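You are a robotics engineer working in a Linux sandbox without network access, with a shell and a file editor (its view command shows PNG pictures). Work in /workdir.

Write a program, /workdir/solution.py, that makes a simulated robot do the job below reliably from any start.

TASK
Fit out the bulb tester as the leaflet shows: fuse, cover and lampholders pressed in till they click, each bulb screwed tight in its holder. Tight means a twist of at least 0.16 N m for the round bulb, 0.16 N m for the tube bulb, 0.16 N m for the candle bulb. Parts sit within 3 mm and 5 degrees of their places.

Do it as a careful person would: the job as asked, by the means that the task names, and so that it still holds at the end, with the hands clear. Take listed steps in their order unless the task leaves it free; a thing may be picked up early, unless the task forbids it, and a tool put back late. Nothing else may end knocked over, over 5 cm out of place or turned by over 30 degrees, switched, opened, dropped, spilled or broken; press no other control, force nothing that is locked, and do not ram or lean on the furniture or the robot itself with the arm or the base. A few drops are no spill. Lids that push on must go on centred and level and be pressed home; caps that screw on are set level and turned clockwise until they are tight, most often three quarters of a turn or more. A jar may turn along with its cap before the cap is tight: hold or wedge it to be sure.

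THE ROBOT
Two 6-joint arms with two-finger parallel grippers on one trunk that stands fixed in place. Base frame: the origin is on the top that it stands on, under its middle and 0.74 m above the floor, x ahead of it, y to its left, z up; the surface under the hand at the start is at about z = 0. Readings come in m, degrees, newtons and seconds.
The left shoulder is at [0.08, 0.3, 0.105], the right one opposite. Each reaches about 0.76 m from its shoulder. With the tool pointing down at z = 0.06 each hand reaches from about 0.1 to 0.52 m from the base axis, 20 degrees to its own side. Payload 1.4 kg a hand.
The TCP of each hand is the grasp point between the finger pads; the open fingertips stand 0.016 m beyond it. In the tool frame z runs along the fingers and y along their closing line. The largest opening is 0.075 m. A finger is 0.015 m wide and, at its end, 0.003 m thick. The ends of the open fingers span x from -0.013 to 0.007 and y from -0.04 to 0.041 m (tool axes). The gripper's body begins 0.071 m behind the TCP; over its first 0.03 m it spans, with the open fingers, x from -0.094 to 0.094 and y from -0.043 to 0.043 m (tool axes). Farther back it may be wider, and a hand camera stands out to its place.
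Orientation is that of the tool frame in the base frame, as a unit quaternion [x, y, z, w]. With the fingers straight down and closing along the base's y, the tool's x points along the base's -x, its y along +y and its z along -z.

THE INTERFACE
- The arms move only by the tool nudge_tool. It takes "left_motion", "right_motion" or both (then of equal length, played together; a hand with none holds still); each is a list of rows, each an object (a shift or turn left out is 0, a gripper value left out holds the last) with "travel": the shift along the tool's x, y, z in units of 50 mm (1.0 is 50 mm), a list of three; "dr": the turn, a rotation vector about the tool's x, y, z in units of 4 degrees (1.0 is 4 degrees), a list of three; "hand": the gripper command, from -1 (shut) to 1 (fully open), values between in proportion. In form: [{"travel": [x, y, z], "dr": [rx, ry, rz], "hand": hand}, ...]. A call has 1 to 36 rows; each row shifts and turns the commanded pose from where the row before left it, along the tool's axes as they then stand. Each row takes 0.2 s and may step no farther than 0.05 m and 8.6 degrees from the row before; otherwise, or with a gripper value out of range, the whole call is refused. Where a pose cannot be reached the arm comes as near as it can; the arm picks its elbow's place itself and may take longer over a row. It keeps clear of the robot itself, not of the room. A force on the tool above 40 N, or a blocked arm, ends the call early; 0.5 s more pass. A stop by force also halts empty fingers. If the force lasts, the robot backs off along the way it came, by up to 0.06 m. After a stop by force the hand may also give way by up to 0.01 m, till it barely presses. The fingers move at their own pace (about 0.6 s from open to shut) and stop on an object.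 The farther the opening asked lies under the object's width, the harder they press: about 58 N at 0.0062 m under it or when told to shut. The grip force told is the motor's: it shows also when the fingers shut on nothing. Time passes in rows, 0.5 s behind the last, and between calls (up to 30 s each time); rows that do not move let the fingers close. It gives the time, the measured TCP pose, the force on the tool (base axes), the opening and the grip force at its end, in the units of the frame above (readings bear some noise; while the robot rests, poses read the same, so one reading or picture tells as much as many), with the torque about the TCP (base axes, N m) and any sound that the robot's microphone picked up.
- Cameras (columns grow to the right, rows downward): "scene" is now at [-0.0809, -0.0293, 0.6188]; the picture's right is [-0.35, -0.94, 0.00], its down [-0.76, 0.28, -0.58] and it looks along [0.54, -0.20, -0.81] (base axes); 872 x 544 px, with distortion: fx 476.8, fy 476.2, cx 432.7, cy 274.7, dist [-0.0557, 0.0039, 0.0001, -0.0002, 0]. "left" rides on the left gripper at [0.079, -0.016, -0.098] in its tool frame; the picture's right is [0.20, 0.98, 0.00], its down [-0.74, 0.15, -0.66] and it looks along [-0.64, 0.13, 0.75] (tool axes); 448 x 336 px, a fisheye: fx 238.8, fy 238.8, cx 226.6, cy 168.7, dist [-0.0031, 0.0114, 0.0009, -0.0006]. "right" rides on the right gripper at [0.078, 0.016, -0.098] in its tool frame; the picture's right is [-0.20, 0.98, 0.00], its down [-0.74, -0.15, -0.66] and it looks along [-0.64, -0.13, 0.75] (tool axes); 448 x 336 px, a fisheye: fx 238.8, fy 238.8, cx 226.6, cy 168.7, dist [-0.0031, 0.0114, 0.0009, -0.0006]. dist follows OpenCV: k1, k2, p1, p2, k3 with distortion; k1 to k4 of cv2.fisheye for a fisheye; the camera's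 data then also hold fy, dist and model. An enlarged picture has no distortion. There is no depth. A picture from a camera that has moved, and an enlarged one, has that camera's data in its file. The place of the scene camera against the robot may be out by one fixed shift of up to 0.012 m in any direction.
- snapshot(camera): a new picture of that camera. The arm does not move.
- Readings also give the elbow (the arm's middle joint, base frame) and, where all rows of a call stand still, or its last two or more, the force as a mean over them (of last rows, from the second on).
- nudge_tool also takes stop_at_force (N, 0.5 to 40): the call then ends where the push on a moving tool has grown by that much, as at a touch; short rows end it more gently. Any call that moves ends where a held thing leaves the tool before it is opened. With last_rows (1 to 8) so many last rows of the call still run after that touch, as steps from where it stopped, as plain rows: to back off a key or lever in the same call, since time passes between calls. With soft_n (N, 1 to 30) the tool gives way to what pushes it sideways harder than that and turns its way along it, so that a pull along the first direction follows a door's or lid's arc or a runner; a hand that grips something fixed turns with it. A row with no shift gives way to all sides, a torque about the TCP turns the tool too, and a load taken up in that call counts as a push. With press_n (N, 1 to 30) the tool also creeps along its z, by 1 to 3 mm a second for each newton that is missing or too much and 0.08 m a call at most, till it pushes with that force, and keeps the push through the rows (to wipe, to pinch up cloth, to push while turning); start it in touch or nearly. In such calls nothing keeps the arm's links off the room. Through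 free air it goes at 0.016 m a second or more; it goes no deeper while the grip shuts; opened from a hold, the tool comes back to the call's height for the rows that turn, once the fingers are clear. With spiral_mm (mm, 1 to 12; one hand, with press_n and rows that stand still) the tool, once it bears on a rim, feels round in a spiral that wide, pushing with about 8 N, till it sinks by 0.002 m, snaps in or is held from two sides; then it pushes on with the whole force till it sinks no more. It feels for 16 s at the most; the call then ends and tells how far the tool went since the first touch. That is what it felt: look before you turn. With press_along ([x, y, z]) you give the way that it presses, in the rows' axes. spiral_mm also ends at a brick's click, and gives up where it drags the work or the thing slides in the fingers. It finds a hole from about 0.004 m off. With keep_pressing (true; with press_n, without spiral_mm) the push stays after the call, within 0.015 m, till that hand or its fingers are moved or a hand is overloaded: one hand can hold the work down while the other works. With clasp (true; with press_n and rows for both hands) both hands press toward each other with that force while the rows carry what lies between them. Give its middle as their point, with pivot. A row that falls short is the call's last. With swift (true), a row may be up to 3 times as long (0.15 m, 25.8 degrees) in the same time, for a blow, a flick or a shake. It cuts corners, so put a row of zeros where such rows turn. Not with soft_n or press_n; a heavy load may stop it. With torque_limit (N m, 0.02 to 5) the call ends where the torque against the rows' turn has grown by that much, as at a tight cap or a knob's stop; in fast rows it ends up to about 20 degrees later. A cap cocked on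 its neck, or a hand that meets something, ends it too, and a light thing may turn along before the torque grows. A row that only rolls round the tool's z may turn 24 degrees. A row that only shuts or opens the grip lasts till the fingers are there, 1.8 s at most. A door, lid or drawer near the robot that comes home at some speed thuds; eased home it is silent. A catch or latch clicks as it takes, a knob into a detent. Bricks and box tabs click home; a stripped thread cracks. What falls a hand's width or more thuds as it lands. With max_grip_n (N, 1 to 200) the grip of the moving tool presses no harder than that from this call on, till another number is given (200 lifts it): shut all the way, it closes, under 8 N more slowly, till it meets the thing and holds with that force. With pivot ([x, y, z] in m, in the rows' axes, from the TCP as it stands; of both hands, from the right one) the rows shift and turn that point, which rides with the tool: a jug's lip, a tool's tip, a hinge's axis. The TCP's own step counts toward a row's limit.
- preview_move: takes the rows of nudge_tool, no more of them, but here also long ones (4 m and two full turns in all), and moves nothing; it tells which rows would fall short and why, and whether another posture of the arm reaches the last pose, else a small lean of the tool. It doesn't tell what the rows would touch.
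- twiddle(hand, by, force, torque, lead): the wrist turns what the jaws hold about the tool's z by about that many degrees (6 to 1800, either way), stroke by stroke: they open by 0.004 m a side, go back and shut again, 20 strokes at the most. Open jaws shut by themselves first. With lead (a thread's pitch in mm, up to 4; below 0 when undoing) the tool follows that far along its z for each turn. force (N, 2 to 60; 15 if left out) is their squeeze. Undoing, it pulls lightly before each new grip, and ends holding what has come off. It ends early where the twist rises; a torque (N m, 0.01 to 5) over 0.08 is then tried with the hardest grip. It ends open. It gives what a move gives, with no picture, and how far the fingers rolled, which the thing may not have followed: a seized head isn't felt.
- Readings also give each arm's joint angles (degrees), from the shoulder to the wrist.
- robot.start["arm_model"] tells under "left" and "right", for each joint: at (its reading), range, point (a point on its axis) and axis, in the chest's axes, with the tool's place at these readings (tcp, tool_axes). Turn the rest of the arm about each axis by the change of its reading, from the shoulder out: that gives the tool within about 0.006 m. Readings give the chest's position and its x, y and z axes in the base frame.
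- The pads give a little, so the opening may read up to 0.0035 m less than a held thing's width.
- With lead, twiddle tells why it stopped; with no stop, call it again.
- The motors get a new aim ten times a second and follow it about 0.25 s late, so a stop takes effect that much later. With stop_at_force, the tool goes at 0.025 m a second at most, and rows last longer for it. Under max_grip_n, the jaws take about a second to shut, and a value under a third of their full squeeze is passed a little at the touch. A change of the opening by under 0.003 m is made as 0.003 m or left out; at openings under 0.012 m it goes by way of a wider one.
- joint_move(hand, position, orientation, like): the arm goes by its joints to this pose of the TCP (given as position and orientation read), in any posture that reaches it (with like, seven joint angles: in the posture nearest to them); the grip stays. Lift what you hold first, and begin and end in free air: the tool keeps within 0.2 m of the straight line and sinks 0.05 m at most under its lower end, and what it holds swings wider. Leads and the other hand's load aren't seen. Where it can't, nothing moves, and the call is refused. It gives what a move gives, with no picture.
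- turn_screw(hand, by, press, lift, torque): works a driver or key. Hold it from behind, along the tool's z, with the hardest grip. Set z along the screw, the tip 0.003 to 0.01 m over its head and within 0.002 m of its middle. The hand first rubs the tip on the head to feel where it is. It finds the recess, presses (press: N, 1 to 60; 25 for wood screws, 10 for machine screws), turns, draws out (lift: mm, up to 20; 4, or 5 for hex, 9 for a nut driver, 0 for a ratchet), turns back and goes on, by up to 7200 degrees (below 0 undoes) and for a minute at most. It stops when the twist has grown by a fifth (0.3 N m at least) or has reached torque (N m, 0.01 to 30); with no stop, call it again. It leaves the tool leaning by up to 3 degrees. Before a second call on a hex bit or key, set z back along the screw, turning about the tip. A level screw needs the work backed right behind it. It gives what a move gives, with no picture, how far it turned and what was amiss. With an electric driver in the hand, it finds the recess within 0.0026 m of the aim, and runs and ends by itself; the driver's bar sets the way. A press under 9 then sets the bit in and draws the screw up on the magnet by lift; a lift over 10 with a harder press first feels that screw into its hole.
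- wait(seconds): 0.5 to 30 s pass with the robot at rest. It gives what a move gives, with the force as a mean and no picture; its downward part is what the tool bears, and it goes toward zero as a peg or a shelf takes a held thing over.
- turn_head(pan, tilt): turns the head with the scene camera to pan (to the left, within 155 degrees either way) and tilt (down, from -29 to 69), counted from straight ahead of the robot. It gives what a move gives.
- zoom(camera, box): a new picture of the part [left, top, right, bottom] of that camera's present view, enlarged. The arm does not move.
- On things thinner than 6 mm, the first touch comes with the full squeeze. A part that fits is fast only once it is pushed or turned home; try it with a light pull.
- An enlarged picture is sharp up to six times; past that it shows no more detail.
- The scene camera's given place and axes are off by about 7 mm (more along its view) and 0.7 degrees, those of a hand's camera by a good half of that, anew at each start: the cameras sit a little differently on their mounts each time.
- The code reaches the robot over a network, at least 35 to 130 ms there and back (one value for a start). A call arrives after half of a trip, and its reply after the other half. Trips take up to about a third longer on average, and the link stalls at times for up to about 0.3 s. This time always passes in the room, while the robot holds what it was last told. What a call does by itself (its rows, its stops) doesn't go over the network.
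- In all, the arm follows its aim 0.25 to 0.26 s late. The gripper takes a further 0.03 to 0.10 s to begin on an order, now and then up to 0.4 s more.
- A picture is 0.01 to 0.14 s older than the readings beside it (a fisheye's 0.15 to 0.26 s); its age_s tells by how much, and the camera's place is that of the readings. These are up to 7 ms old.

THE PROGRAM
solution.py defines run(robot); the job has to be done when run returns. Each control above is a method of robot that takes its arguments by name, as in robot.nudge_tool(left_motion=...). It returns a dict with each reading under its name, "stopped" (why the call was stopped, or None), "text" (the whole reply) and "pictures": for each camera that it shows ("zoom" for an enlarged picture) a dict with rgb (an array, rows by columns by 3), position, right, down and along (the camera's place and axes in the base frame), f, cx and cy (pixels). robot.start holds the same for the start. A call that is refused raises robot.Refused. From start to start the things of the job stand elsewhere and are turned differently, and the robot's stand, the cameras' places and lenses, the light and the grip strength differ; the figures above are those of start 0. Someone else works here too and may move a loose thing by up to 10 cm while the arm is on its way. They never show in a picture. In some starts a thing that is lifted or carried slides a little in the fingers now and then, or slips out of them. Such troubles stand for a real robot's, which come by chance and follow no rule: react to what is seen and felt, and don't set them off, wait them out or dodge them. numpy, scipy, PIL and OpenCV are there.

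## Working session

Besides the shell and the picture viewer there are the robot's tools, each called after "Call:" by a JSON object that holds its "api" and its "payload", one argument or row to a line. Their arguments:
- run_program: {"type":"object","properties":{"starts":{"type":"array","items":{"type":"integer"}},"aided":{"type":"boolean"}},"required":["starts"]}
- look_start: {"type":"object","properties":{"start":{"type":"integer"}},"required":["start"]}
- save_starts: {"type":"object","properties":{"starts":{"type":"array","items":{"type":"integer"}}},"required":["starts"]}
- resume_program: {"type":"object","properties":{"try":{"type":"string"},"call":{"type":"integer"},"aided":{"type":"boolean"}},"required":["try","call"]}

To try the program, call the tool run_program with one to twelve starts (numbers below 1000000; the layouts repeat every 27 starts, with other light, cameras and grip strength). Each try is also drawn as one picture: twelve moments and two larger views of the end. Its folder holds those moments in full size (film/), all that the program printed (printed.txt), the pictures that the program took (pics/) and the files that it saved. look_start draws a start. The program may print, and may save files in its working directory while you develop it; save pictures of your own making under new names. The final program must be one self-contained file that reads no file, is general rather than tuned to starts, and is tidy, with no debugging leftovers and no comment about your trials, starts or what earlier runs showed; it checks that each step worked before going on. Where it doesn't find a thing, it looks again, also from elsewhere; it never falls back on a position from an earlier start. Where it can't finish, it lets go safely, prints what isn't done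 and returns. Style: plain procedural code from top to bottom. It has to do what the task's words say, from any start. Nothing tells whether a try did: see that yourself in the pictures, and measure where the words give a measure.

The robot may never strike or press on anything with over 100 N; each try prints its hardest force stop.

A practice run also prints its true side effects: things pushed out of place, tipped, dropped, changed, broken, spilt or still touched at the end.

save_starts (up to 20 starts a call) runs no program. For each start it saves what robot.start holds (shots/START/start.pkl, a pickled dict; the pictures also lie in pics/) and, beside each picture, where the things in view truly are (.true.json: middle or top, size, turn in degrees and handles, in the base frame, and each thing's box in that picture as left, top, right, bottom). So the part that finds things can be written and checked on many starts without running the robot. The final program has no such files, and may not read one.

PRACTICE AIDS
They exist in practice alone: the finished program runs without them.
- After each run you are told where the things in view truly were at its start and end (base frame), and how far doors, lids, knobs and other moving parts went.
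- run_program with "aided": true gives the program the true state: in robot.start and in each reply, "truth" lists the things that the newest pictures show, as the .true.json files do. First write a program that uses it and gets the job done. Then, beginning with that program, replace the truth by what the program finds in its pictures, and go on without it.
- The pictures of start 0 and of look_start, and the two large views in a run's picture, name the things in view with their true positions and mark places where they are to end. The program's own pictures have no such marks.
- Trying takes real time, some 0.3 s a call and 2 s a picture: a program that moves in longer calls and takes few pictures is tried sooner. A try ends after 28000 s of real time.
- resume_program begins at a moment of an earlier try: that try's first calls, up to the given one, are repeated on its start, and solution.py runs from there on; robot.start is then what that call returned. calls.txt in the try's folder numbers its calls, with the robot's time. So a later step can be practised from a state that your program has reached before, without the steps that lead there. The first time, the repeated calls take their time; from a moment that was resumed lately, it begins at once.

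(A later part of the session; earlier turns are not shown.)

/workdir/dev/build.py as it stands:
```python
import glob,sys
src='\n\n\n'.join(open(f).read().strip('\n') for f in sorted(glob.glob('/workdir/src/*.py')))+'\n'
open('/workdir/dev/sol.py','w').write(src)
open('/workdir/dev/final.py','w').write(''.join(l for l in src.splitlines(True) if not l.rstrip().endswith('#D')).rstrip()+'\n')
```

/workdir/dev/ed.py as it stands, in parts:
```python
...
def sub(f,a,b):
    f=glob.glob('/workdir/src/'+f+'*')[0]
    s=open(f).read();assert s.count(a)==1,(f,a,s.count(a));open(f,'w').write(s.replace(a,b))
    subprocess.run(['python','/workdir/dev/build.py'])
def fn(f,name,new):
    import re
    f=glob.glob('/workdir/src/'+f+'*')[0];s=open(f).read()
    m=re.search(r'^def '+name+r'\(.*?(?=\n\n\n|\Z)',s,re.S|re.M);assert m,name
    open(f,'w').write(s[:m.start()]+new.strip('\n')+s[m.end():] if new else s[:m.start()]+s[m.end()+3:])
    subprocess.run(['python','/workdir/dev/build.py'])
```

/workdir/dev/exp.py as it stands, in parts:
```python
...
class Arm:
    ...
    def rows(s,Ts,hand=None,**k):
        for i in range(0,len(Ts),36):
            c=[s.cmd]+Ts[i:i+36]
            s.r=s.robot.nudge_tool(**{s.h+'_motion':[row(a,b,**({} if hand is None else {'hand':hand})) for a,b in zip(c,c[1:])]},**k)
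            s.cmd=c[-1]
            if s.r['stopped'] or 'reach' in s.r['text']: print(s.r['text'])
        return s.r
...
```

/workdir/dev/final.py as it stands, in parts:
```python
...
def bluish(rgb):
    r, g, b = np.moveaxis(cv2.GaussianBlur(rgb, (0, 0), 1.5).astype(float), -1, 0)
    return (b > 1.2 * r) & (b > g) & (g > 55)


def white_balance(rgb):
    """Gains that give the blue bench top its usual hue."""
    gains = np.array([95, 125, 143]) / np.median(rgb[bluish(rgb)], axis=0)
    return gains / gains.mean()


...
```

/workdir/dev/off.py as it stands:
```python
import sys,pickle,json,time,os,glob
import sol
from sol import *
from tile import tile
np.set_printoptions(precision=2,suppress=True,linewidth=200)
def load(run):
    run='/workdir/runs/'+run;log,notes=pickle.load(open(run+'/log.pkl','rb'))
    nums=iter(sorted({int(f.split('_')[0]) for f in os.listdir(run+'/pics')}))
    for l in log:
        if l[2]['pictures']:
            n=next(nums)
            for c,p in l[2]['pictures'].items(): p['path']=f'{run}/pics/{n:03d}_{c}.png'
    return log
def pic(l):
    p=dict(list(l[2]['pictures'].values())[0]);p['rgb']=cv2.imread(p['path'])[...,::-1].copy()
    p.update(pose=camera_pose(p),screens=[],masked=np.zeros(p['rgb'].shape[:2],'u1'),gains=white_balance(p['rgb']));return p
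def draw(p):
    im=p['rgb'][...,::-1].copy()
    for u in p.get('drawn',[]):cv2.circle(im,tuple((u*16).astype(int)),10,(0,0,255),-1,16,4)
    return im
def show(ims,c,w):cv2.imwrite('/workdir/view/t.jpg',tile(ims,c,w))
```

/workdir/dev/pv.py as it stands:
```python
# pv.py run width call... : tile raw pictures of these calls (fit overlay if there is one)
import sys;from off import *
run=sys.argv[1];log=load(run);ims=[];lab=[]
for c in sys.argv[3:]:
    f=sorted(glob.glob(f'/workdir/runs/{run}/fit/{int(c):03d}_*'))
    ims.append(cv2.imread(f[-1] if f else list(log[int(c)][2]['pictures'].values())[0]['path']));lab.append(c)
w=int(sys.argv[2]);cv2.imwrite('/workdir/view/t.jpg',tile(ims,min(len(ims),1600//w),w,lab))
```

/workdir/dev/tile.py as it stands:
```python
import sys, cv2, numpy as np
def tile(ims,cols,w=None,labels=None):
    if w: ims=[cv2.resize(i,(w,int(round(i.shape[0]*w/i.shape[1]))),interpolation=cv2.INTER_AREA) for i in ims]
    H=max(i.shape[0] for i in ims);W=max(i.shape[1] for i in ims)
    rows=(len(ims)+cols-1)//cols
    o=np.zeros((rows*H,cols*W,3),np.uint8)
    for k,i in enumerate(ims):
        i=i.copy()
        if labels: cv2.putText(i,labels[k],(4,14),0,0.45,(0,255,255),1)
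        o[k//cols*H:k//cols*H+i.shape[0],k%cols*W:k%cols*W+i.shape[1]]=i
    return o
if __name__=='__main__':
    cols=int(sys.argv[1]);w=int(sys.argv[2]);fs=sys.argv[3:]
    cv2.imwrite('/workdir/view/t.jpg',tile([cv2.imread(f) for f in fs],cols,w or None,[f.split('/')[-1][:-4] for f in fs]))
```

```bash
cd /workdir && cat src/h_main.py; ls runs/044_start159 runs/044_start159/* | head -60; cat runs/044_start159/notes.txt; cat dev/rp.py
```

```text
# ---------------------------------------------------------------- the job

def attempt(w, step, *arguments):
    """Does a step and tells whether it worked."""
    try:
        step(w, *arguments)
    except Exception as trouble:
        print("Setback:", trouble)
        import traceback; note("SETBACK", step.__name__, trouble if isinstance(trouble, Setback) else "CRASH " + traceback.format_exc())  #D
        return False
    return True


def put_away(w, part):
    """Leaves the held part in its place if it is there, else on the bench."""
    relax(w)
    if in_place(w, part, held_pose(w)):
        let_go(w, w.arm.opening + 0.012)
    else:
        attempt(w, slide, raised(w.arm.tool, 0.015))
        set_down(w, part)
        del w.things[part.name]


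def back_off(w, part=None):
    """Gets the hand empty and clear after a setback."""
    for _ in range(3):
        if w.held:
            attempt(w, put_away, part)
    w.held = None
    relax(w)
    set_jaws(w, w.arm.opening + 0.012)
    if clearance(w, w.arm.q[None], w.arm.opening).min() < 0.03:
        if not attempt(w, slide, raised(w.arm.tool @ BACK, 0.003)):
            slide(w, raised(w.arm.tool, 0.03))


def get_ready(w):
    first_look(w)
    go(w, OUT_OF_SIGHT)
    survey(w)
    compare(w)  #D
    gauge_arm(w)
    for name in SEARCH_ORDER:
        if name not in w.things:
            attempt(w, search_by_hand, name)
            compare(w)  #D


def locate(w, part):
    """Looks for a part in its place, on the bench, then for all loose things anew, and at last with the hand."""
    go(w, OUT_OF_SIGHT)
    seen = inspect(w, "scene", part.name, raised(goal_pose(w, part), part.seat))
    if seen is not None:
        w.things[part.name] = seen
    survey(w)
    if part.name not in w.things:
        loose = {name: w.things.pop(name) for name in SEARCH_ORDER if name in w.things and name not in w.done}
        survey(w)
        w.things = {**loose, **w.things}
    if part.name not in w.things:
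        search_by_hand(w, part.name)
    compare(w)  #D
    if part.name not in w.things:
        raise Setback("can't find the " + part.name)


def fit_part(w, part):
    set_trim(w, np.eye(4))
    if part.name not in w.things:
        locate(w, part)
    if part.mate == "tester":
        click_in(w, part)
    else:
        screw_in(w, part)
    w.things[part.name] = goal_pose(w, part)
    w.done.append(part.name)
    w.tried, w.heard = [], ""
    note("DONE", part.name)  #D


def persevere(w, tries, step, *arguments):
    for _ in range(tries):
        save(w)  #D
        if attempt(w, step, *arguments):
            return True
        attempt(w, back_off, *arguments)
    return False


def run(robot):
    w = new_world(robot)
    if persevere(w, 3, get_ready):
        for part in PARTS:
            if not persevere(w, 12, fit_part, part):
                break
    attempt(w, go, PARKED)
    left = [part.name for part in PARTS if part.name not in w.done]
    print("Not done: " + ", ".join(left) if left else "The tester is fitted out.")
runs/044_start159/calls.txt
runs/044_start159/film.png
runs/044_start159/log.pkl
runs/044_start159/notes.txt
runs/044_start159/printed.txt
runs/044_start159/solution.py
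runs/044_start159/state_0.pkl
runs/044_start159/state_12.pkl
runs/044_start159/state_24.pkl

runs/044_start159:
calls.txt
film
film.png
fit
log.pkl
notes.txt
pics
printed.txt
solution.py
state_0.pkl
state_12.pkl
state_24.pkl

runs/044_start159/film:
00_0s.png
01_2s.png
02_7s.png
03_12s.png
04_20s.png
05_24s.png
06_29s.png
07_34s.png
08_40s.png
09_43s.png
10_58s.png
11_58s.png

runs/044_start159/fit:

runs/044_start159/pics:
000_left.json
000_left.png
000_right.json
000_right.png
000_scene.json
000_scene.png
002_scene.json
002_scene.png
004_scene.json
004_scene.png
006_scene.json
006_scene.png
012_scene.json
012_scene.png
016_scene.json
016_scene.png
018_scene.json
018_scene.png
020_scene.json
[0 0s r1] SAVED 0
[2 2s r5] overview -12 0 0
[4 4s r10] overview 20 0 0
[6 7s r15] overview -45 0 0
[6 7s r15] path [50. 50. 50. 50. 50. 50. 50. 50. 50. 50. 50. 50. 50.] 50
[7 12s r19] travel [ -0.23 -25.04  80.57  -0.09  -0.09   0.18] miss [-2.36  0.8   3.31] [-0.1  -0.44  0.05]
[7 12s r19] path [50. 50. 50. 50. 50. 50. 50. 50. 50. 50. 50. 50. 50.] 50
[8 19s r23] travel [-140.06   20.15   89.47   60.22   -0.11   -0.2 ] miss [ 1.31  0.81 -1.41] [ 0.16 -0.08 -0.15]
[10 20s r26] overview -25 0 0
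[10 20s r26] SETBACK get_ready can't find the tester
[12 23s r28] SAVED 12
[14 24s r32] overview -12 0 0
[16 27s r36] overview 20 0 0
[18 29s r40] overview -45 0 0
[18 29s r41] path [50. 50. 50. 50. 50. 50. 50. 50. 50. 50. 50. 50. 50.] 50
[19 31s r42] travel [  0.05 -24.9   79.87  -0.19   0.09   0.12] miss [ 0.14 -0.1  -1.19] [-0.15  0.23 -0.05]
[19 31s r42] path [50. 50. 50. 50. 50. 50. 50. 50. 50. 50. 50. 50. 50.] 50
[20 32s r43] travel [-139.96   20.03   90.32   59.85   -0.1    -0.09] miss [-0.99 -0.19  1.59] [-0.07  0.21 -0.15]
[22 34s r46] overview -25 0 0
[22 34s r46] SETBACK get_ready can't find the tester
[24 36s r48] SAVED 24
[26 38s r51] overview -12 0 0
[28 40s r56] overview 20 0 0
[30 43s r61] overview -45 0 0
[30 43s r61] path [50. 50. 50. 50. 50. 50. 50. 50. 50. 50. 50. 50. 50.] 50
[31 44s r62] travel [ -0.03 -24.9   79.87  -0.19  -0.13   0.22] miss [ 0.14 -0.4  -1.19] [-0.11  0.23 -0.2 ]
[31 44s r63] path [50. 50. 50. 50. 50. 50. 50. 50. 50. 50. 50. 50. 50.] 50
[32 46s r63] travel [-139.97   20.03   90.21   59.85   -0.06   -0.1 ] miss [-0.49  0.01  1.09] [-0.03  0.1  -0.15]
[34 47s r67] overview -25 0 0
[34 47s r67] SETBACK get_ready can't find the tester
[36 50s r68] path [50. 50. 50. 50. 50. 50. 50. 50. 50. 50. 50. 50. 50.] 50
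[37 58s r73] travel [ -0.67 -24.89  79.97   0.36  -0.7    0.43] miss [-1.46  1.1   1.71] [ 0.05 -0.44 -0.15]
# replay helper: world at a given call of a logged run, with a fake robot that returns logged pictures
from off import *
class Fake:
    def __init__(s,log):s.log=log;s.call=0
    def zoom(s,**k):
        r=s.log[s.call][2];c,p=list(r['pictures'].items())[0]
        return dict(pictures={c:dict(p,rgb=cv2.imread(p['path'])[...,::-1].copy())})
    snapshot=zoom
_logs={}
def world(run,call):
    log=_logs.get(run) or _logs.setdefault(run,load(run))
    n=max(int(f.split('_')[-1][:-4]) for f in glob.glob(f'/workdir/runs/{run}/state_*.pkl') if int(f.split('_')[-1][:-4])<=call)
    w=SimpleNamespace(**pickle.load(open(f'/workdir/runs/{run}/state_{n}.pkl','rb')),robot=Fake(log),fixtures=fixtures());w.robot.call=call
    take_readings(w,[l[2] for l in log[:call+1] if 'right_position' in l[2]][-1]);return w
ims=[]
def shown(p,label):
    im=draw(p);cv2.putText(im,label,(4,im.shape[0]-8),0,0.6,(0,255,255),1);ims.append(im)
sol.shown=shown;sol.note=lambda *a:print(*[f'{x:.3g}' if isinstance(x,(float,np.floating)) else x for x in a])
```

```bash
cd /workdir/dev && python pv.py 044_start159 640 2 4 6 10 2>&1 | tail -3; ls ../runs/044_start159/pics; cat off.py; grep -n "white_balance\|bluish\|gains" ../src/*.py
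```

```text
000_left.json
000_left.png
000_right.json
000_right.png
000_scene.json
000_scene.png
002_scene.json
002_scene.png
004_scene.json
004_scene.png
006_scene.json
006_scene.png
012_scene.json
012_scene.png
016_scene.json
016_scene.png
018_scene.json
018_scene.png
020_scene.json
020_scene.png
024_scene.json
024_scene.png
028_scene.json
028_scene.png
030_scene.json
030_scene.png
032_scene.json
032_scene.png
036_scene.json
036_scene.png
import sys,pickle,json,time,os,glob
import sol
from sol import *
from tile import tile
np.set_printoptions(precision=2,suppress=True,linewidth=200)
def load(run):
    run='/workdir/runs/'+run;log,notes=pickle.load(open(run+'/log.pkl','rb'))
    nums=iter(sorted({int(f.split('_')[0]) for f in os.listdir(run+'/pics')}))
    for l in log:
        if l[2]['pictures']:
            n=next(nums)
            for c,p in l[2]['pictures'].items(): p['path']=f'{run}/pics/{n:03d}_{c}.png'
    return log
def pic(l):
    p=dict(list(l[2]['pictures'].values())[0]);p['rgb']=cv2.imread(p['path'])[...,::-1].copy()
    p.update(pose=camera_pose(p),screens=[],masked=np.zeros(p['rgb'].shape[:2],'u1'),gains=white_balance(p['rgb']));return p
def draw(p):
    im=p['rgb'][...,::-1].copy()
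    for u in p.get('drawn',[]):cv2.circle(im,tuple((u*16).astype(int)),10,(0,0,255),-1,16,4)
    return im
def show(ims,c,w):cv2.imwrite('/workdir/view/t.jpg',tile(ims,c,w))
../src/a_geometry.py:4:edges. The tester serves as the gauge for the cameras and the arm. Grips and paths are planned against the same
../src/b_vision.py:40:def bluish(rgb):
../src/b_vision.py:45:def white_balance(rgb):
../src/b_vision.py:47:    gains = np.array([95, 125, 143]) / np.median(rgb[bluish(rgb)], axis=0)
../src/b_vision.py:48:    return gains / gains.mean()
../src/b_vision.py:58:        r, g, b = np.moveaxis(cv2.GaussianBlur(picture["rgb"], (0, 0), 0.7) * picture["gains"] + 8, -1, 0)
../src/b_vision.py:221:        top = cv2.erode(bluish(picture["rgb"]).astype(np.uint8), np.ones((9, 9)))
../src/d_motion.py:19:                        gains={camera: white_balance(shot["rgb"]) for camera, shot in start["pictures"].items()})
../src/e_looking.py:29:    picture = dict(picture, gains=w.gains[source], screens=surroundings(w))
../src/e_looking.py:193:                blue = cv2.erode(bluish(picture["rgb"]).astype(np.uint8), np.ones((15, 15)), borderValue=0)
../src/g_handling.py:272:    """The longest clockwise sweep of tool poses about the bulb's axis; the hand leans only where that gains much."""
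```

View /workdir/runs/044_start159/pics/000_scene.png

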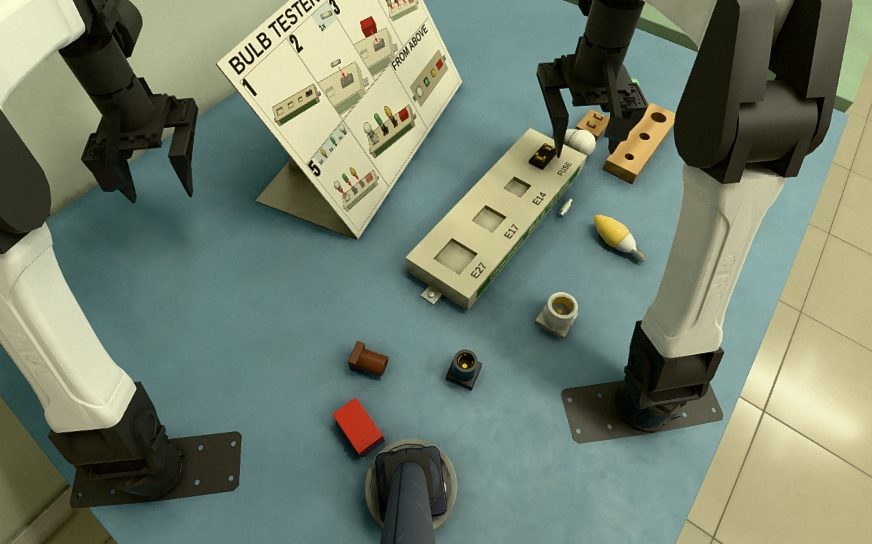

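```bash
cd /workdir/dev && cat > t_wb.py <<'E'
from off import *
import glob
fs=sorted(glob.glob('/workdir/runs/*/pics/000_*.png'))+sorted(glob.glob('/workdir/shots/*/pics/000_*.png'))
seen=set();rows=[]
for f in fs:
    st=f.split('/')[3].split('start')[-1];cam=f.split('_')[-1][:-4]
    if (st,cam) in seen or cam not in('scene','right'):continue
    rgb=cv2.imread(f)[...,::-1].copy()
    seen.add((st,cam))
    r,g,b=np.moveaxis(cv2.GaussianBlur(rgb,(0,0),1.5).astype(float),-1,0)
    m=(b>1.15*r)&(g>55)&(b>0.85*g)
    med=np.median(rgb[m],0)
    rows.append((cam,st,m.mean(),bluish(rgb).mean(),*med,med[2]/med[1],med[2]/med[0],med[1]/med[0]))
for cam in('scene','right'):
    R=[r for r in rows if r[0]==cam];A=np.array([r[2:] for r in R])
    print(cam,len(R));print(np.percentile(A,[0,2,10,50,90,98,100],axis=0))
    for r in sorted(R,key=lambda r:r[7])[:6]:print(r[:2],np.array(r[2:]))
    for r in sorted(R,key=lambda r:r[8])[:4]:print(r[:2],np.array(r[2:]))
E
OMP_NUM_THREADS=1 python t_wb.py; ls ../shots | wc -l; ls ../shots | tr '\n' ' '
```

```text
scene 88
[[  0.25   0.    68.    93.   102.     0.98   1.27   1.19]
 [  0.27   0.25  73.74  97.22 111.74   1.07   1.31   1.21]
 [  0.31   0.3   79.7  104.7  117.7    1.09   1.37   1.25]
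 [  0.37   0.36  90.   117.5  131.5    1.12   1.45   1.3 ]
 [  0.44   0.43 101.   130.   147.3    1.16   1.57   1.35]
 [  0.51   0.5  107.   133.52 152.78   1.19   1.66   1.39]
 [  0.54   0.54 109.   138.   159.     1.2    1.72   1.45]]
('scene', '159') [  0.43   0.   100.   130.   127.     0.98   1.27   1.3 ]
('scene', '134') [  0.33   0.32  82.   107.   112.     1.05   1.37   1.3 ]
('scene', '4') [  0.34   0.32 104.   124.   133.     1.07   1.28   1.19]
('scene', '56') [  0.37   0.37  77.    95.   102.     1.07   1.32   1.23]
('scene', '107') [  0.36   0.36  91.   116.   125.     1.08   1.37   1.27]
('scene', '85') [  0.39   0.38  96.   121.   131.     1.08   1.36   1.26]
('scene', '159') [  0.43   0.   100.   130.   127.     0.98   1.27   1.3 ]
('scene', '4') [  0.34   0.32 104.   124.   133.     1.07   1.28   1.19]
('scene', '130') [  0.36   0.35 101.   122.   133.     1.09   1.32   1.21]
('scene', '56') [  0.37   0.37  77.    95.   102.     1.07   1.32   1.23]
right 88
[[  0.17   0.17  63.    85.    96.     1.06   1.27   1.19]
 [  0.2    0.19  77.92 104.22 114.48   1.06   1.28   1.2 ]
 [  0.34   0.33  88.7  113.7  126.4    1.08   1.31   1.22]
 [  0.42   0.42 104.   132.   147.     1.12   1.42   1.27]
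 [  0.49   0.48 118.3  150.3  167.6    1.15   1.53   1.34]
 [  0.5    0.5  125.   157.   178.26   1.18   1.61   1.38]
 [  0.51   0.5  132.   157.   179.     1.2    1.74   1.46]]
('right', '42') [  0.49   0.48 132.   157.   167.     1.06   1.27   1.19]
('right', '56') [  0.43   0.42 114.   141.   150.     1.06   1.32   1.24]
('right', '18') [  0.48   0.48  90.   108.   115.     1.06   1.28   1.2 ]
('right', '15') [  0.49   0.48 109.   134.   143.     1.07   1.31   1.23]
('right', '58') [  0.49   0.47 109.   131.   140.     1.07   1.28   1.2 ]
('right', '146') [  0.49   0.49 111.   142.   152.     1.07   1.37   1.28]
('right', '42') [  0.49   0.48 132.   157.   167.     1.06   1.27   1.19]
('right', '18') [  0.48   0.48  90.   108.   115.     1.06   1.28   1.2 ]
('right', '58') [  0.49   0.47 109.   131.   140.     1.07   1.28   1.2 ]
('right', '71') [  0.47   0.47 110.   132.   142.     1.08   1.29   1.2 ]
26
0 1 10 11 12 13 14 15 17 18 19 2 20 21 22 23 24 25 26 3 4 5 6 7 8 9 
```

```bash
cd /workdir/dev && cat > t_wb2.py <<'E'
from off import *
for f in sorted(glob.glob('/workdir/runs/044_start159/pics/*.png'))[:9]:
    rgb=cv2.imread(f)[...,::-1].copy()
    r,g,b=np.moveaxis(cv2.GaussianBlur(rgb,(0,0),1.5).astype(float),-1,0)
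    m=(b>1.1*r)&(g>55)&(b>0.85*g)
    med=np.median(rgb[m],0);print(f[-14:],m.mean().round(2),med,med[2]/med[1],med[2]/med[0])
E
OMP_NUM_THREADS=1 python t_wb2.py; sed -n 1,30p ../src/d_motion.py
```

```text
s/000_left.png 0.51 [ 95. 126. 141.] 1.119047619047619 1.4842105263157894
/000_right.png 0.44 [125. 155. 169.] 1.0903225806451613 1.352
/000_scene.png 0.44 [100. 130. 127.] 0.9769230769230769 1.27
/002_scene.png 0.36 [ 97. 127. 124.] 0.9763779527559056 1.2783505154639174
/004_scene.png 0.34 [ 96. 124. 122.] 0.9838709677419355 1.2708333333333333
/006_scene.png 0.25 [110. 141. 138.] 0.9787234042553191 1.2545454545454546
/012_scene.png 0.47 [106. 135. 132.] 0.9777777777777777 1.2452830188679245
/016_scene.png 0.46 [106. 135. 132.] 0.9777777777777777 1.2452830188679245
/018_scene.png 0.38 [101. 129. 126.] 0.9767441860465116 1.2475247524752475
# ---------------------------------------------------------------- moving

ROOM = 0.05


class Setback(Exception):
    """A step did not go as planned."""


def new_world(robot):
    """All that the program knows: the arms, the cameras and where the things are."""
    start = robot.start
    arms = [SimpleNamespace(side=side, errors=0 * LIKELY_ERRORS, sightings=[], trim=np.eye(4),
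                            aim=posture_for(read_pose(start, side), FEET[side]),
                            told_mount=inv(read_pose(start, side)) @ camera_pose(start["pictures"][side]))
            for side in ("right", "left")]
    w = SimpleNamespace(robot=robot, arm=arms[0], idle=arms[1], things={}, fixtures=fixtures(), held=None, grip=None,
                        done=[], tried=[], heard="", views=dict(start["pictures"]), head_fix=np.eye(4),
                        gains={camera: white_balance(shot["rgb"]) for camera, shot in start["pictures"].items()})
    take_readings(w, start)
    return w


def take_readings(w, reply):
    w.reply = reply
    w.heard += str(reply.get("heard") or "")
    for arm in (w.arm, w.idle):
        arm.read = posture_for(read_pose(reply, arm.side), FEET[arm.side])
        arm.opening = reply[arm.side + "_gripper_width"]
        arm.foot = true_foot(arm, arm.errors)
```

Call:
{"api": "save_starts", "payload": {
  "starts": [300,301,302,303,304,305,306,307,308,309,310,311,312,314,315,316,317,318,319,320]
}}

```text
shots/300: start.pkl, pics/000_scene.true.json, pics/000_right.true.json, pics/000_left.true.json
shots/301: start.pkl, pics/000_scene.true.json, pics/000_right.true.json, pics/000_left.true.json
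shots/302: start.pkl, pics/000_scene.true.json, pics/000_right.true.json, pics/000_left.true.json
shots/303: start.pkl, pics/000_scene.true.json, pics/000_right.true.json, pics/000_left.true.json
shots/304: start.pkl, pics/000_scene.true.json, pics/000_right.true.json, pics/000_left.true.json
shots/305: start.pkl, pics/000_scene.true.json, pics/000_right.true.json, pics/000_left.true.json
shots/306: start.pkl, pics/000_scene.true.json, pics/000_right.true.json, pics/000_left.true.json
shots/307: start.pkl, pics/000_scene.true.json, pics/000_right.true.json, pics/000_left.true.json
shots/308: start.pkl, pics/000_scene.true.json, pics/000_right.true.json, pics/000_left.true.json
shots/309: start.pkl, pics/000_scene.true.json, pics/000_right.true.json, pics/000_left.true.json
shots/310: start.pkl, pics/000_scene.true.json, pics/000_right.true.json, pics/000_left.true.json
shots/311: start.pkl, pics/000_scene.true.json, pics/000_right.true.json, pics/000_left.true.json
shots/312: start.pkl, pics/000_scene.true.json, pics/000_right.true.json, pics/000_left.true.json
shots/314: start.pkl, pics/000_scene.true.json, pics/000_right.true.json, pics/000_left.true.json
shots/315: start.pkl, pics/000_scene.true.json, pics/000_right.true.json, pics/000_left.true.json
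shots/316: start.pkl, pics/000_scene.true.json, pics/000_right.true.json, pics/000_left.true.json
shots/317: start.pkl, pics/000_scene.true.json, pics/000_right.true.json, pics/000_left.true.json
shots/318: start.pkl, pics/000_scene.true.json, pics/000_right.true.json, pics/000_left.true.json
shots/319: start.pkl, pics/000_scene.true.json, pics/000_right.true.json, pics/000_left.true.json
shots/320: start.pkl, pics/000_scene.true.json, pics/000_right.true.json, pics/000_left.true.json
```

```bash
cd /workdir/dev && cat ed.py && cat > e1.py <<'E'
from ed import *
fn('b','bluish','''def bluish(rgb, gains):
    r, g, b = np.moveaxis(cv2.GaussianBlur(rgb, (0, 0), 1.5) * gains, -1, 0)
    return (b > 1.24 * r) & (b > g) & (g > 50)
''')
fn('b','white_balance','''def white_balance(rgb):
    """Gains that give the bench top, the one large area of a cool colour, its usual blue."""
    r, g, b = np.moveaxis(cv2.GaussianBlur(rgb, (0, 0), 1.5).astype(float), -1, 0)
    top = g + b - 2 * r > np.percentile(g + b - 2 * r, 85)
    for _ in range(3):
        gains = np.array([95, 125, 143]) / np.median(rgb[top], axis=0)
        top = bluish(rgb, gains / gains.mean())
    return gains / gains.mean()
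''')
sub('b','bluish(picture["rgb"])','bluish(picture["rgb"], picture["gains"])')
sub('e','''                blue = cv2.erode(bluish(picture["rgb"]).astype(np.uint8), np.ones((15, 15)), borderValue=0)
''','''                blue = bluish(picture["rgb"], picture["gains"]).astype(np.uint8)
                blue = cv2.erode(blue, np.ones((15, 15)), borderValue=0)
''')
E
python e1.py; cat > t_wb.py <<'E'
from off import *
import glob
fs=sorted(glob.glob('/workdir/runs/*/pics/000_*.png'))+sorted(glob.glob('/workdir/shots/*/pics/000_*.png'))
seen=set();rows=[]
for f in fs:
    st=f.split('/')[3].split('start')[-1];cam=f.split('_')[-1][:-4]
    if (st,cam) in seen or cam not in('scene','right'):continue
    rgb=cv2.imread(f)[...,::-1].copy()
    seen.add((st,cam))
    r,g,b=np.moveaxis(cv2.GaussianBlur(rgb,(0,0),1.5).astype(float),-1,0)
    m=(b>1.2*r)&(g>55)&(b>0.93*g)
    old=np.array([95,125,143])/np.median(rgb[m],0);old/=old.mean()
    G=white_balance(rgb);top=bluish(rgb,G)
    gray=cv2.cvtColor(rgb,7).astype('f4');grain=np.median(np.abs(gray-cv2.medianBlur(gray,5))[top])
    lap=np.percentile(np.hypot(cv2.Sobel(gray,5,1,0),cv2.Sobel(gray,5,0,1)),99.5)
    rows.append((cam,st,m.mean(),top.mean(),*G,np.abs(G-old).max(),np.median(rgb[top][:,1]),grain,lap))
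for cam in('scene','right'):
    R=[r for r in rows if r[0]==cam];A=np.array([r[2:] for r in R])
    np.set_printoptions(precision=3)
    print(cam,len(R));print(np.percentile(A,[0,2,10,50,90,98,100],axis=0))
    for k,s in((7,-1),(8,1),(8,-1),(10,1)):
        print(k,s,[(r[1],round(r[k],3)) for r in sorted(R,key=lambda r:s*r[k])[:6]])
E
OMP_NUM_THREADS=1 python t_wb.py
```

```text
import subprocess,glob
def sub(f,a,b):
    f=glob.glob('/workdir/src/'+f+'*')[0]
    s=open(f).read();assert s.count(a)==1,(f,a,s.count(a));open(f,'w').write(s.replace(a,b))
    subprocess.run(['python','/workdir/dev/build.py'])
def fn(f,name,new):
    import re
    f=glob.glob('/workdir/src/'+f+'*')[0];s=open(f).read()
    m=re.search(r'^def '+name+r'\(.*?(?=\n\n\n|\Z)',s,re.S|re.M);assert m,name
    open(f,'w').write(s[:m.start()]+new.strip('\n')+s[m.end():] if new else s[:m.start()]+s[m.end()+3:])
    subprocess.run(['python','/workdir/dev/build.py'])
scene 108
[[  0.252   0.253   0.921   0.955   0.939   0.     89.      0.    340.835]
 [  0.278   0.276   0.931   0.976   0.953   0.     94.56    0.    363.459]
 [  0.303   0.304   0.951   0.987   0.984   0.    105.      1.    397.483]
 [  0.363   0.368   0.985   0.997   1.02    0.    117.5     1.    479.71 ]
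 [  0.434   0.437   1.022   1.007   1.049   0.006 129.      1.    544.312]
 [  0.501   0.509   1.059   1.012   1.063   0.008 133.      1.    591.609]
 [  0.539   0.535   1.086   1.014   1.109   0.009 138.      1.    615.057]]
7 -1 [('26', np.float64(0.009)), ('135', np.float64(0.009)), ('155', np.float64(0.008)), ('74', np.float64(0.007)), ('71', np.float64(0.007)), ('49', np.float64(0.007))]
8 1 [('300', np.float64(89.0)), ('48', np.float64(93.0)), ('56', np.float64(94.0)), ('135', np.float64(98.0)), ('17', np.float64(101.0)), ('100', np.float64(102.0))]
8 -1 [('147', np.float64(138.0)), ('12', np.float64(135.0)), ('41', np.float64(133.0)), ('63', np.float64(133.0)), ('27', np.float64(132.0)), ('81', np.float64(132.0))]
10 1 [('48', np.float32(340.835)), ('107', np.float32(360.598)), ('302', np.float32(362.898)), ('135', np.float32(366.905)), ('301', np.float32(379.012)), ('134', np.float32(382.067))]
right 108
[[  0.171   0.173   0.908   0.977   0.93    0.     85.      0.    284.394]
 [  0.199   0.191   0.918   0.984   0.968   0.    102.42    0.    311.532]
 [  0.333   0.337   0.937   0.992   0.999   0.    113.7     0.    345.145]
 [  0.419   0.422   0.97    1.003   1.028   0.    133.5     1.    413.334]
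 [  0.486   0.492   1.006   1.011   1.062   0.006 150.      1.    527.891]
 [  0.498   0.5     1.052   1.016   1.076   0.007 156.      1.    581.647]
 [  0.505   0.514   1.085   1.034   1.081   0.007 158.      2.    651.352]]
7 -1 [('130', np.float64(0.007)), ('18', np.float64(0.007)), ('49', np.float64(0.007)), ('72', np.float64(0.007)), ('93', np.float64(0.007)), ('85', np.float64(0.006))]
8 1 [('63', np.float64(85.0)), ('302', np.float64(101.0)), ('5', np.float64(102.0)), ('144', np.float64(105.0)), ('18', np.float64(108.0)), ('59', np.float64(108.0))]
8 -1 [('135', np.float64(158.0)), ('147', np.float64(157.0)), ('34', np.float64(156.0)), ('42', np.float64(156.0)), ('103', np.float64(155.0)), ('159', np.float64(155.0))]
10 1 [('160', np.float32(284.394)), ('100', np.float32(303.035)), ('128', np.float32(310.672)), ('72', np.float32(316.81)), ('56', np.float32(318.28)), ('315', np.float32(321.556))]
```

Call:
{"api": "save_starts", "payload": {
  "starts": [321,322,323,324,325,326,327,328,329,330,331,332,333,334,335,336,337,338,339,341]
}}

```text
shots/321: start.pkl, pics/000_scene.true.json, pics/000_right.true.json, pics/000_left.true.json
shots/322: start.pkl, pics/000_scene.true.json, pics/000_right.true.json, pics/000_left.true.json
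shots/323: start.pkl, pics/000_scene.true.json, pics/000_right.true.json, pics/000_left.true.json
shots/324: start.pkl, pics/000_scene.true.json, pics/000_right.true.json, pics/000_left.true.json
shots/325: start.pkl, pics/000_scene.true.json, pics/000_right.true.json, pics/000_left.true.json
shots/326: start.pkl, pics/000_scene.true.json, pics/000_right.true.json, pics/000_left.true.json
shots/327: start.pkl, pics/000_scene.true.json, pics/000_right.true.json, pics/000_left.true.json
shots/328: start.pkl, pics/000_scene.true.json, pics/000_right.true.json, pics/000_left.true.json
shots/329: start.pkl, pics/000_scene.true.json, pics/000_right.true.json, pics/000_left.true.json
shots/330: start.pkl, pics/000_scene.true.json, pics/000_right.true.json, pics/000_left.true.json
shots/331: start.pkl, pics/000_scene.true.json, pics/000_right.true.json, pics/000_left.true.json
shots/332: start.pkl, pics/000_scene.true.json, pics/000_right.true.json, pics/000_left.true.json
shots/333: start.pkl, pics/000_scene.true.json, pics/000_right.true.json, pics/000_left.true.json
shots/334: start.pkl, pics/000_scene.true.json, pics/000_right.true.json, pics/000_left.true.json
shots/335: start.pkl, pics/000_scene.true.json, pics/000_right.true.json, pics/000_left.true.json
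shots/336: start.pkl, pics/000_scene.true.json, pics/000_right.true.json, pics/000_left.true.json
shots/337: start.pkl, pics/000_scene.true.json, pics/000_right.true.json, pics/000_left.true.json
shots/338: start.pkl, pics/000_scene.true.json, pics/000_right.true.json, pics/000_left.true.json
shots/339: start.pkl, pics/000_scene.true.json, pics/000_right.true.json, pics/000_left.true.json
shots/341: start.pkl, pics/000_scene.true.json, pics/000_right.true.json, pics/000_left.true.json
```

Call:
{"api": "save_starts", "payload": {
  "starts": [342,343,344,345,346,347,348,349,350,351,352,353,354,355,356,357,358,359,360,361]
}}

```text
shots/342: start.pkl, pics/000_scene.true.json, pics/000_right.true.json, pics/000_left.true.json
shots/343: start.pkl, pics/000_scene.true.json, pics/000_right.true.json, pics/000_left.true.json
shots/344: start.pkl, pics/000_scene.true.json, pics/000_right.true.json, pics/000_left.true.json
shots/345: start.pkl, pics/000_scene.true.json, pics/000_right.true.json, pics/000_left.true.json
shots/346: start.pkl, pics/000_scene.true.json, pics/000_right.true.json, pics/000_left.true.json
shots/347: start.pkl, pics/000_scene.true.json, pics/000_right.true.json, pics/000_left.true.json
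shots/348: start.pkl, pics/000_scene.true.json, pics/000_right.true.json, pics/000_left.true.json
shots/349: start.pkl, pics/000_scene.true.json, pics/000_right.true.json, pics/000_left.true.json
shots/350: start.pkl, pics/000_scene.true.json, pics/000_right.true.json, pics/000_left.true.json
shots/351: start.pkl, pics/000_scene.true.json, pics/000_right.true.json, pics/000_left.true.json
shots/352: start.pkl, pics/000_scene.true.json, pics/000_right.true.json, pics/000_left.true.json
shots/353: start.pkl, pics/000_scene.true.json, pics/000_right.true.json, pics/000_left.true.json
shots/354: start.pkl, pics/000_scene.true.json, pics/000_right.true.json, pics/000_left.true.json
shots/355: start.pkl, pics/000_scene.true.json, pics/000_right.true.json, pics/000_left.true.json
shots/356: start.pkl, pics/000_scene.true.json, pics/000_right.true.json, pics/000_left.true.json
shots/357: start.pkl, pics/000_scene.true.json, pics/000_right.true.json, pics/000_left.true.json
shots/358: start.pkl, pics/000_scene.true.json, pics/000_right.true.json, pics/000_left.true.json
shots/359: start.pkl, pics/000_scene.true.json, pics/000_right.true.json, pics/000_left.true.json
shots/360: start.pkl, pics/000_scene.true.json, pics/000_right.true.json, pics/000_left.true.json
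shots/361: start.pkl, pics/000_scene.true.json, pics/000_right.true.json, pics/000_left.true.json
```

Call:
{"api": "save_starts", "payload": {
  "starts": [362,363,364,365,366,368,369,370,371,372,373,374,375,376,377,378,379,380,381,382]
}}

```text
shots/362: start.pkl, pics/000_scene.true.json, pics/000_right.true.json, pics/000_left.true.json
shots/363: start.pkl, pics/000_scene.true.json, pics/000_right.true.json, pics/000_left.true.json
shots/364: start.pkl, pics/000_scene.true.json, pics/000_right.true.json, pics/000_left.true.json
shots/365: start.pkl, pics/000_scene.true.json, pics/000_right.true.json, pics/000_left.true.json
shots/366: start.pkl, pics/000_scene.true.json, pics/000_right.true.json, pics/000_left.true.json
shots/368: start.pkl, pics/000_scene.true.json, pics/000_right.true.json, pics/000_left.true.json
shots/369: start.pkl, pics/000_scene.true.json, pics/000_right.true.json, pics/000_left.true.json
shots/370: start.pkl, pics/000_scene.true.json, pics/000_right.true.json, pics/000_left.true.json
shots/371: start.pkl, pics/000_scene.true.json, pics/000_right.true.json, pics/000_left.true.json
shots/372: start.pkl, pics/000_scene.true.json, pics/000_right.true.json, pics/000_left.true.json
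shots/373: start.pkl, pics/000_scene.true.json, pics/000_right.true.json, pics/000_left.true.json
shots/374: start.pkl, pics/000_scene.true.json, pics/000_right.true.json, pics/000_left.true.json
shots/375: start.pkl, pics/000_scene.true.json, pics/000_right.true.json, pics/000_left.true.json
shots/376: start.pkl, pics/000_scene.true.json, pics/000_right.true.json, pics/000_left.true.json
shots/377: start.pkl, pics/000_scene.true.json, pics/000_right.true.json, pics/000_left.true.json
shots/378: start.pkl, pics/000_scene.true.json, pics/000_right.true.json, pics/000_left.true.json
shots/379: start.pkl, pics/000_scene.true.json, pics/000_right.true.json, pics/000_left.true.json
shots/380: start.pkl, pics/000_scene.true.json, pics/000_right.true.json, pics/000_left.true.json
shots/381: start.pkl, pics/000_scene.true.json, pics/000_right.true.json, pics/000_left.true.json
shots/382: start.pkl, pics/000_scene.true.json, pics/000_right.true.json, pics/000_left.true.json
```

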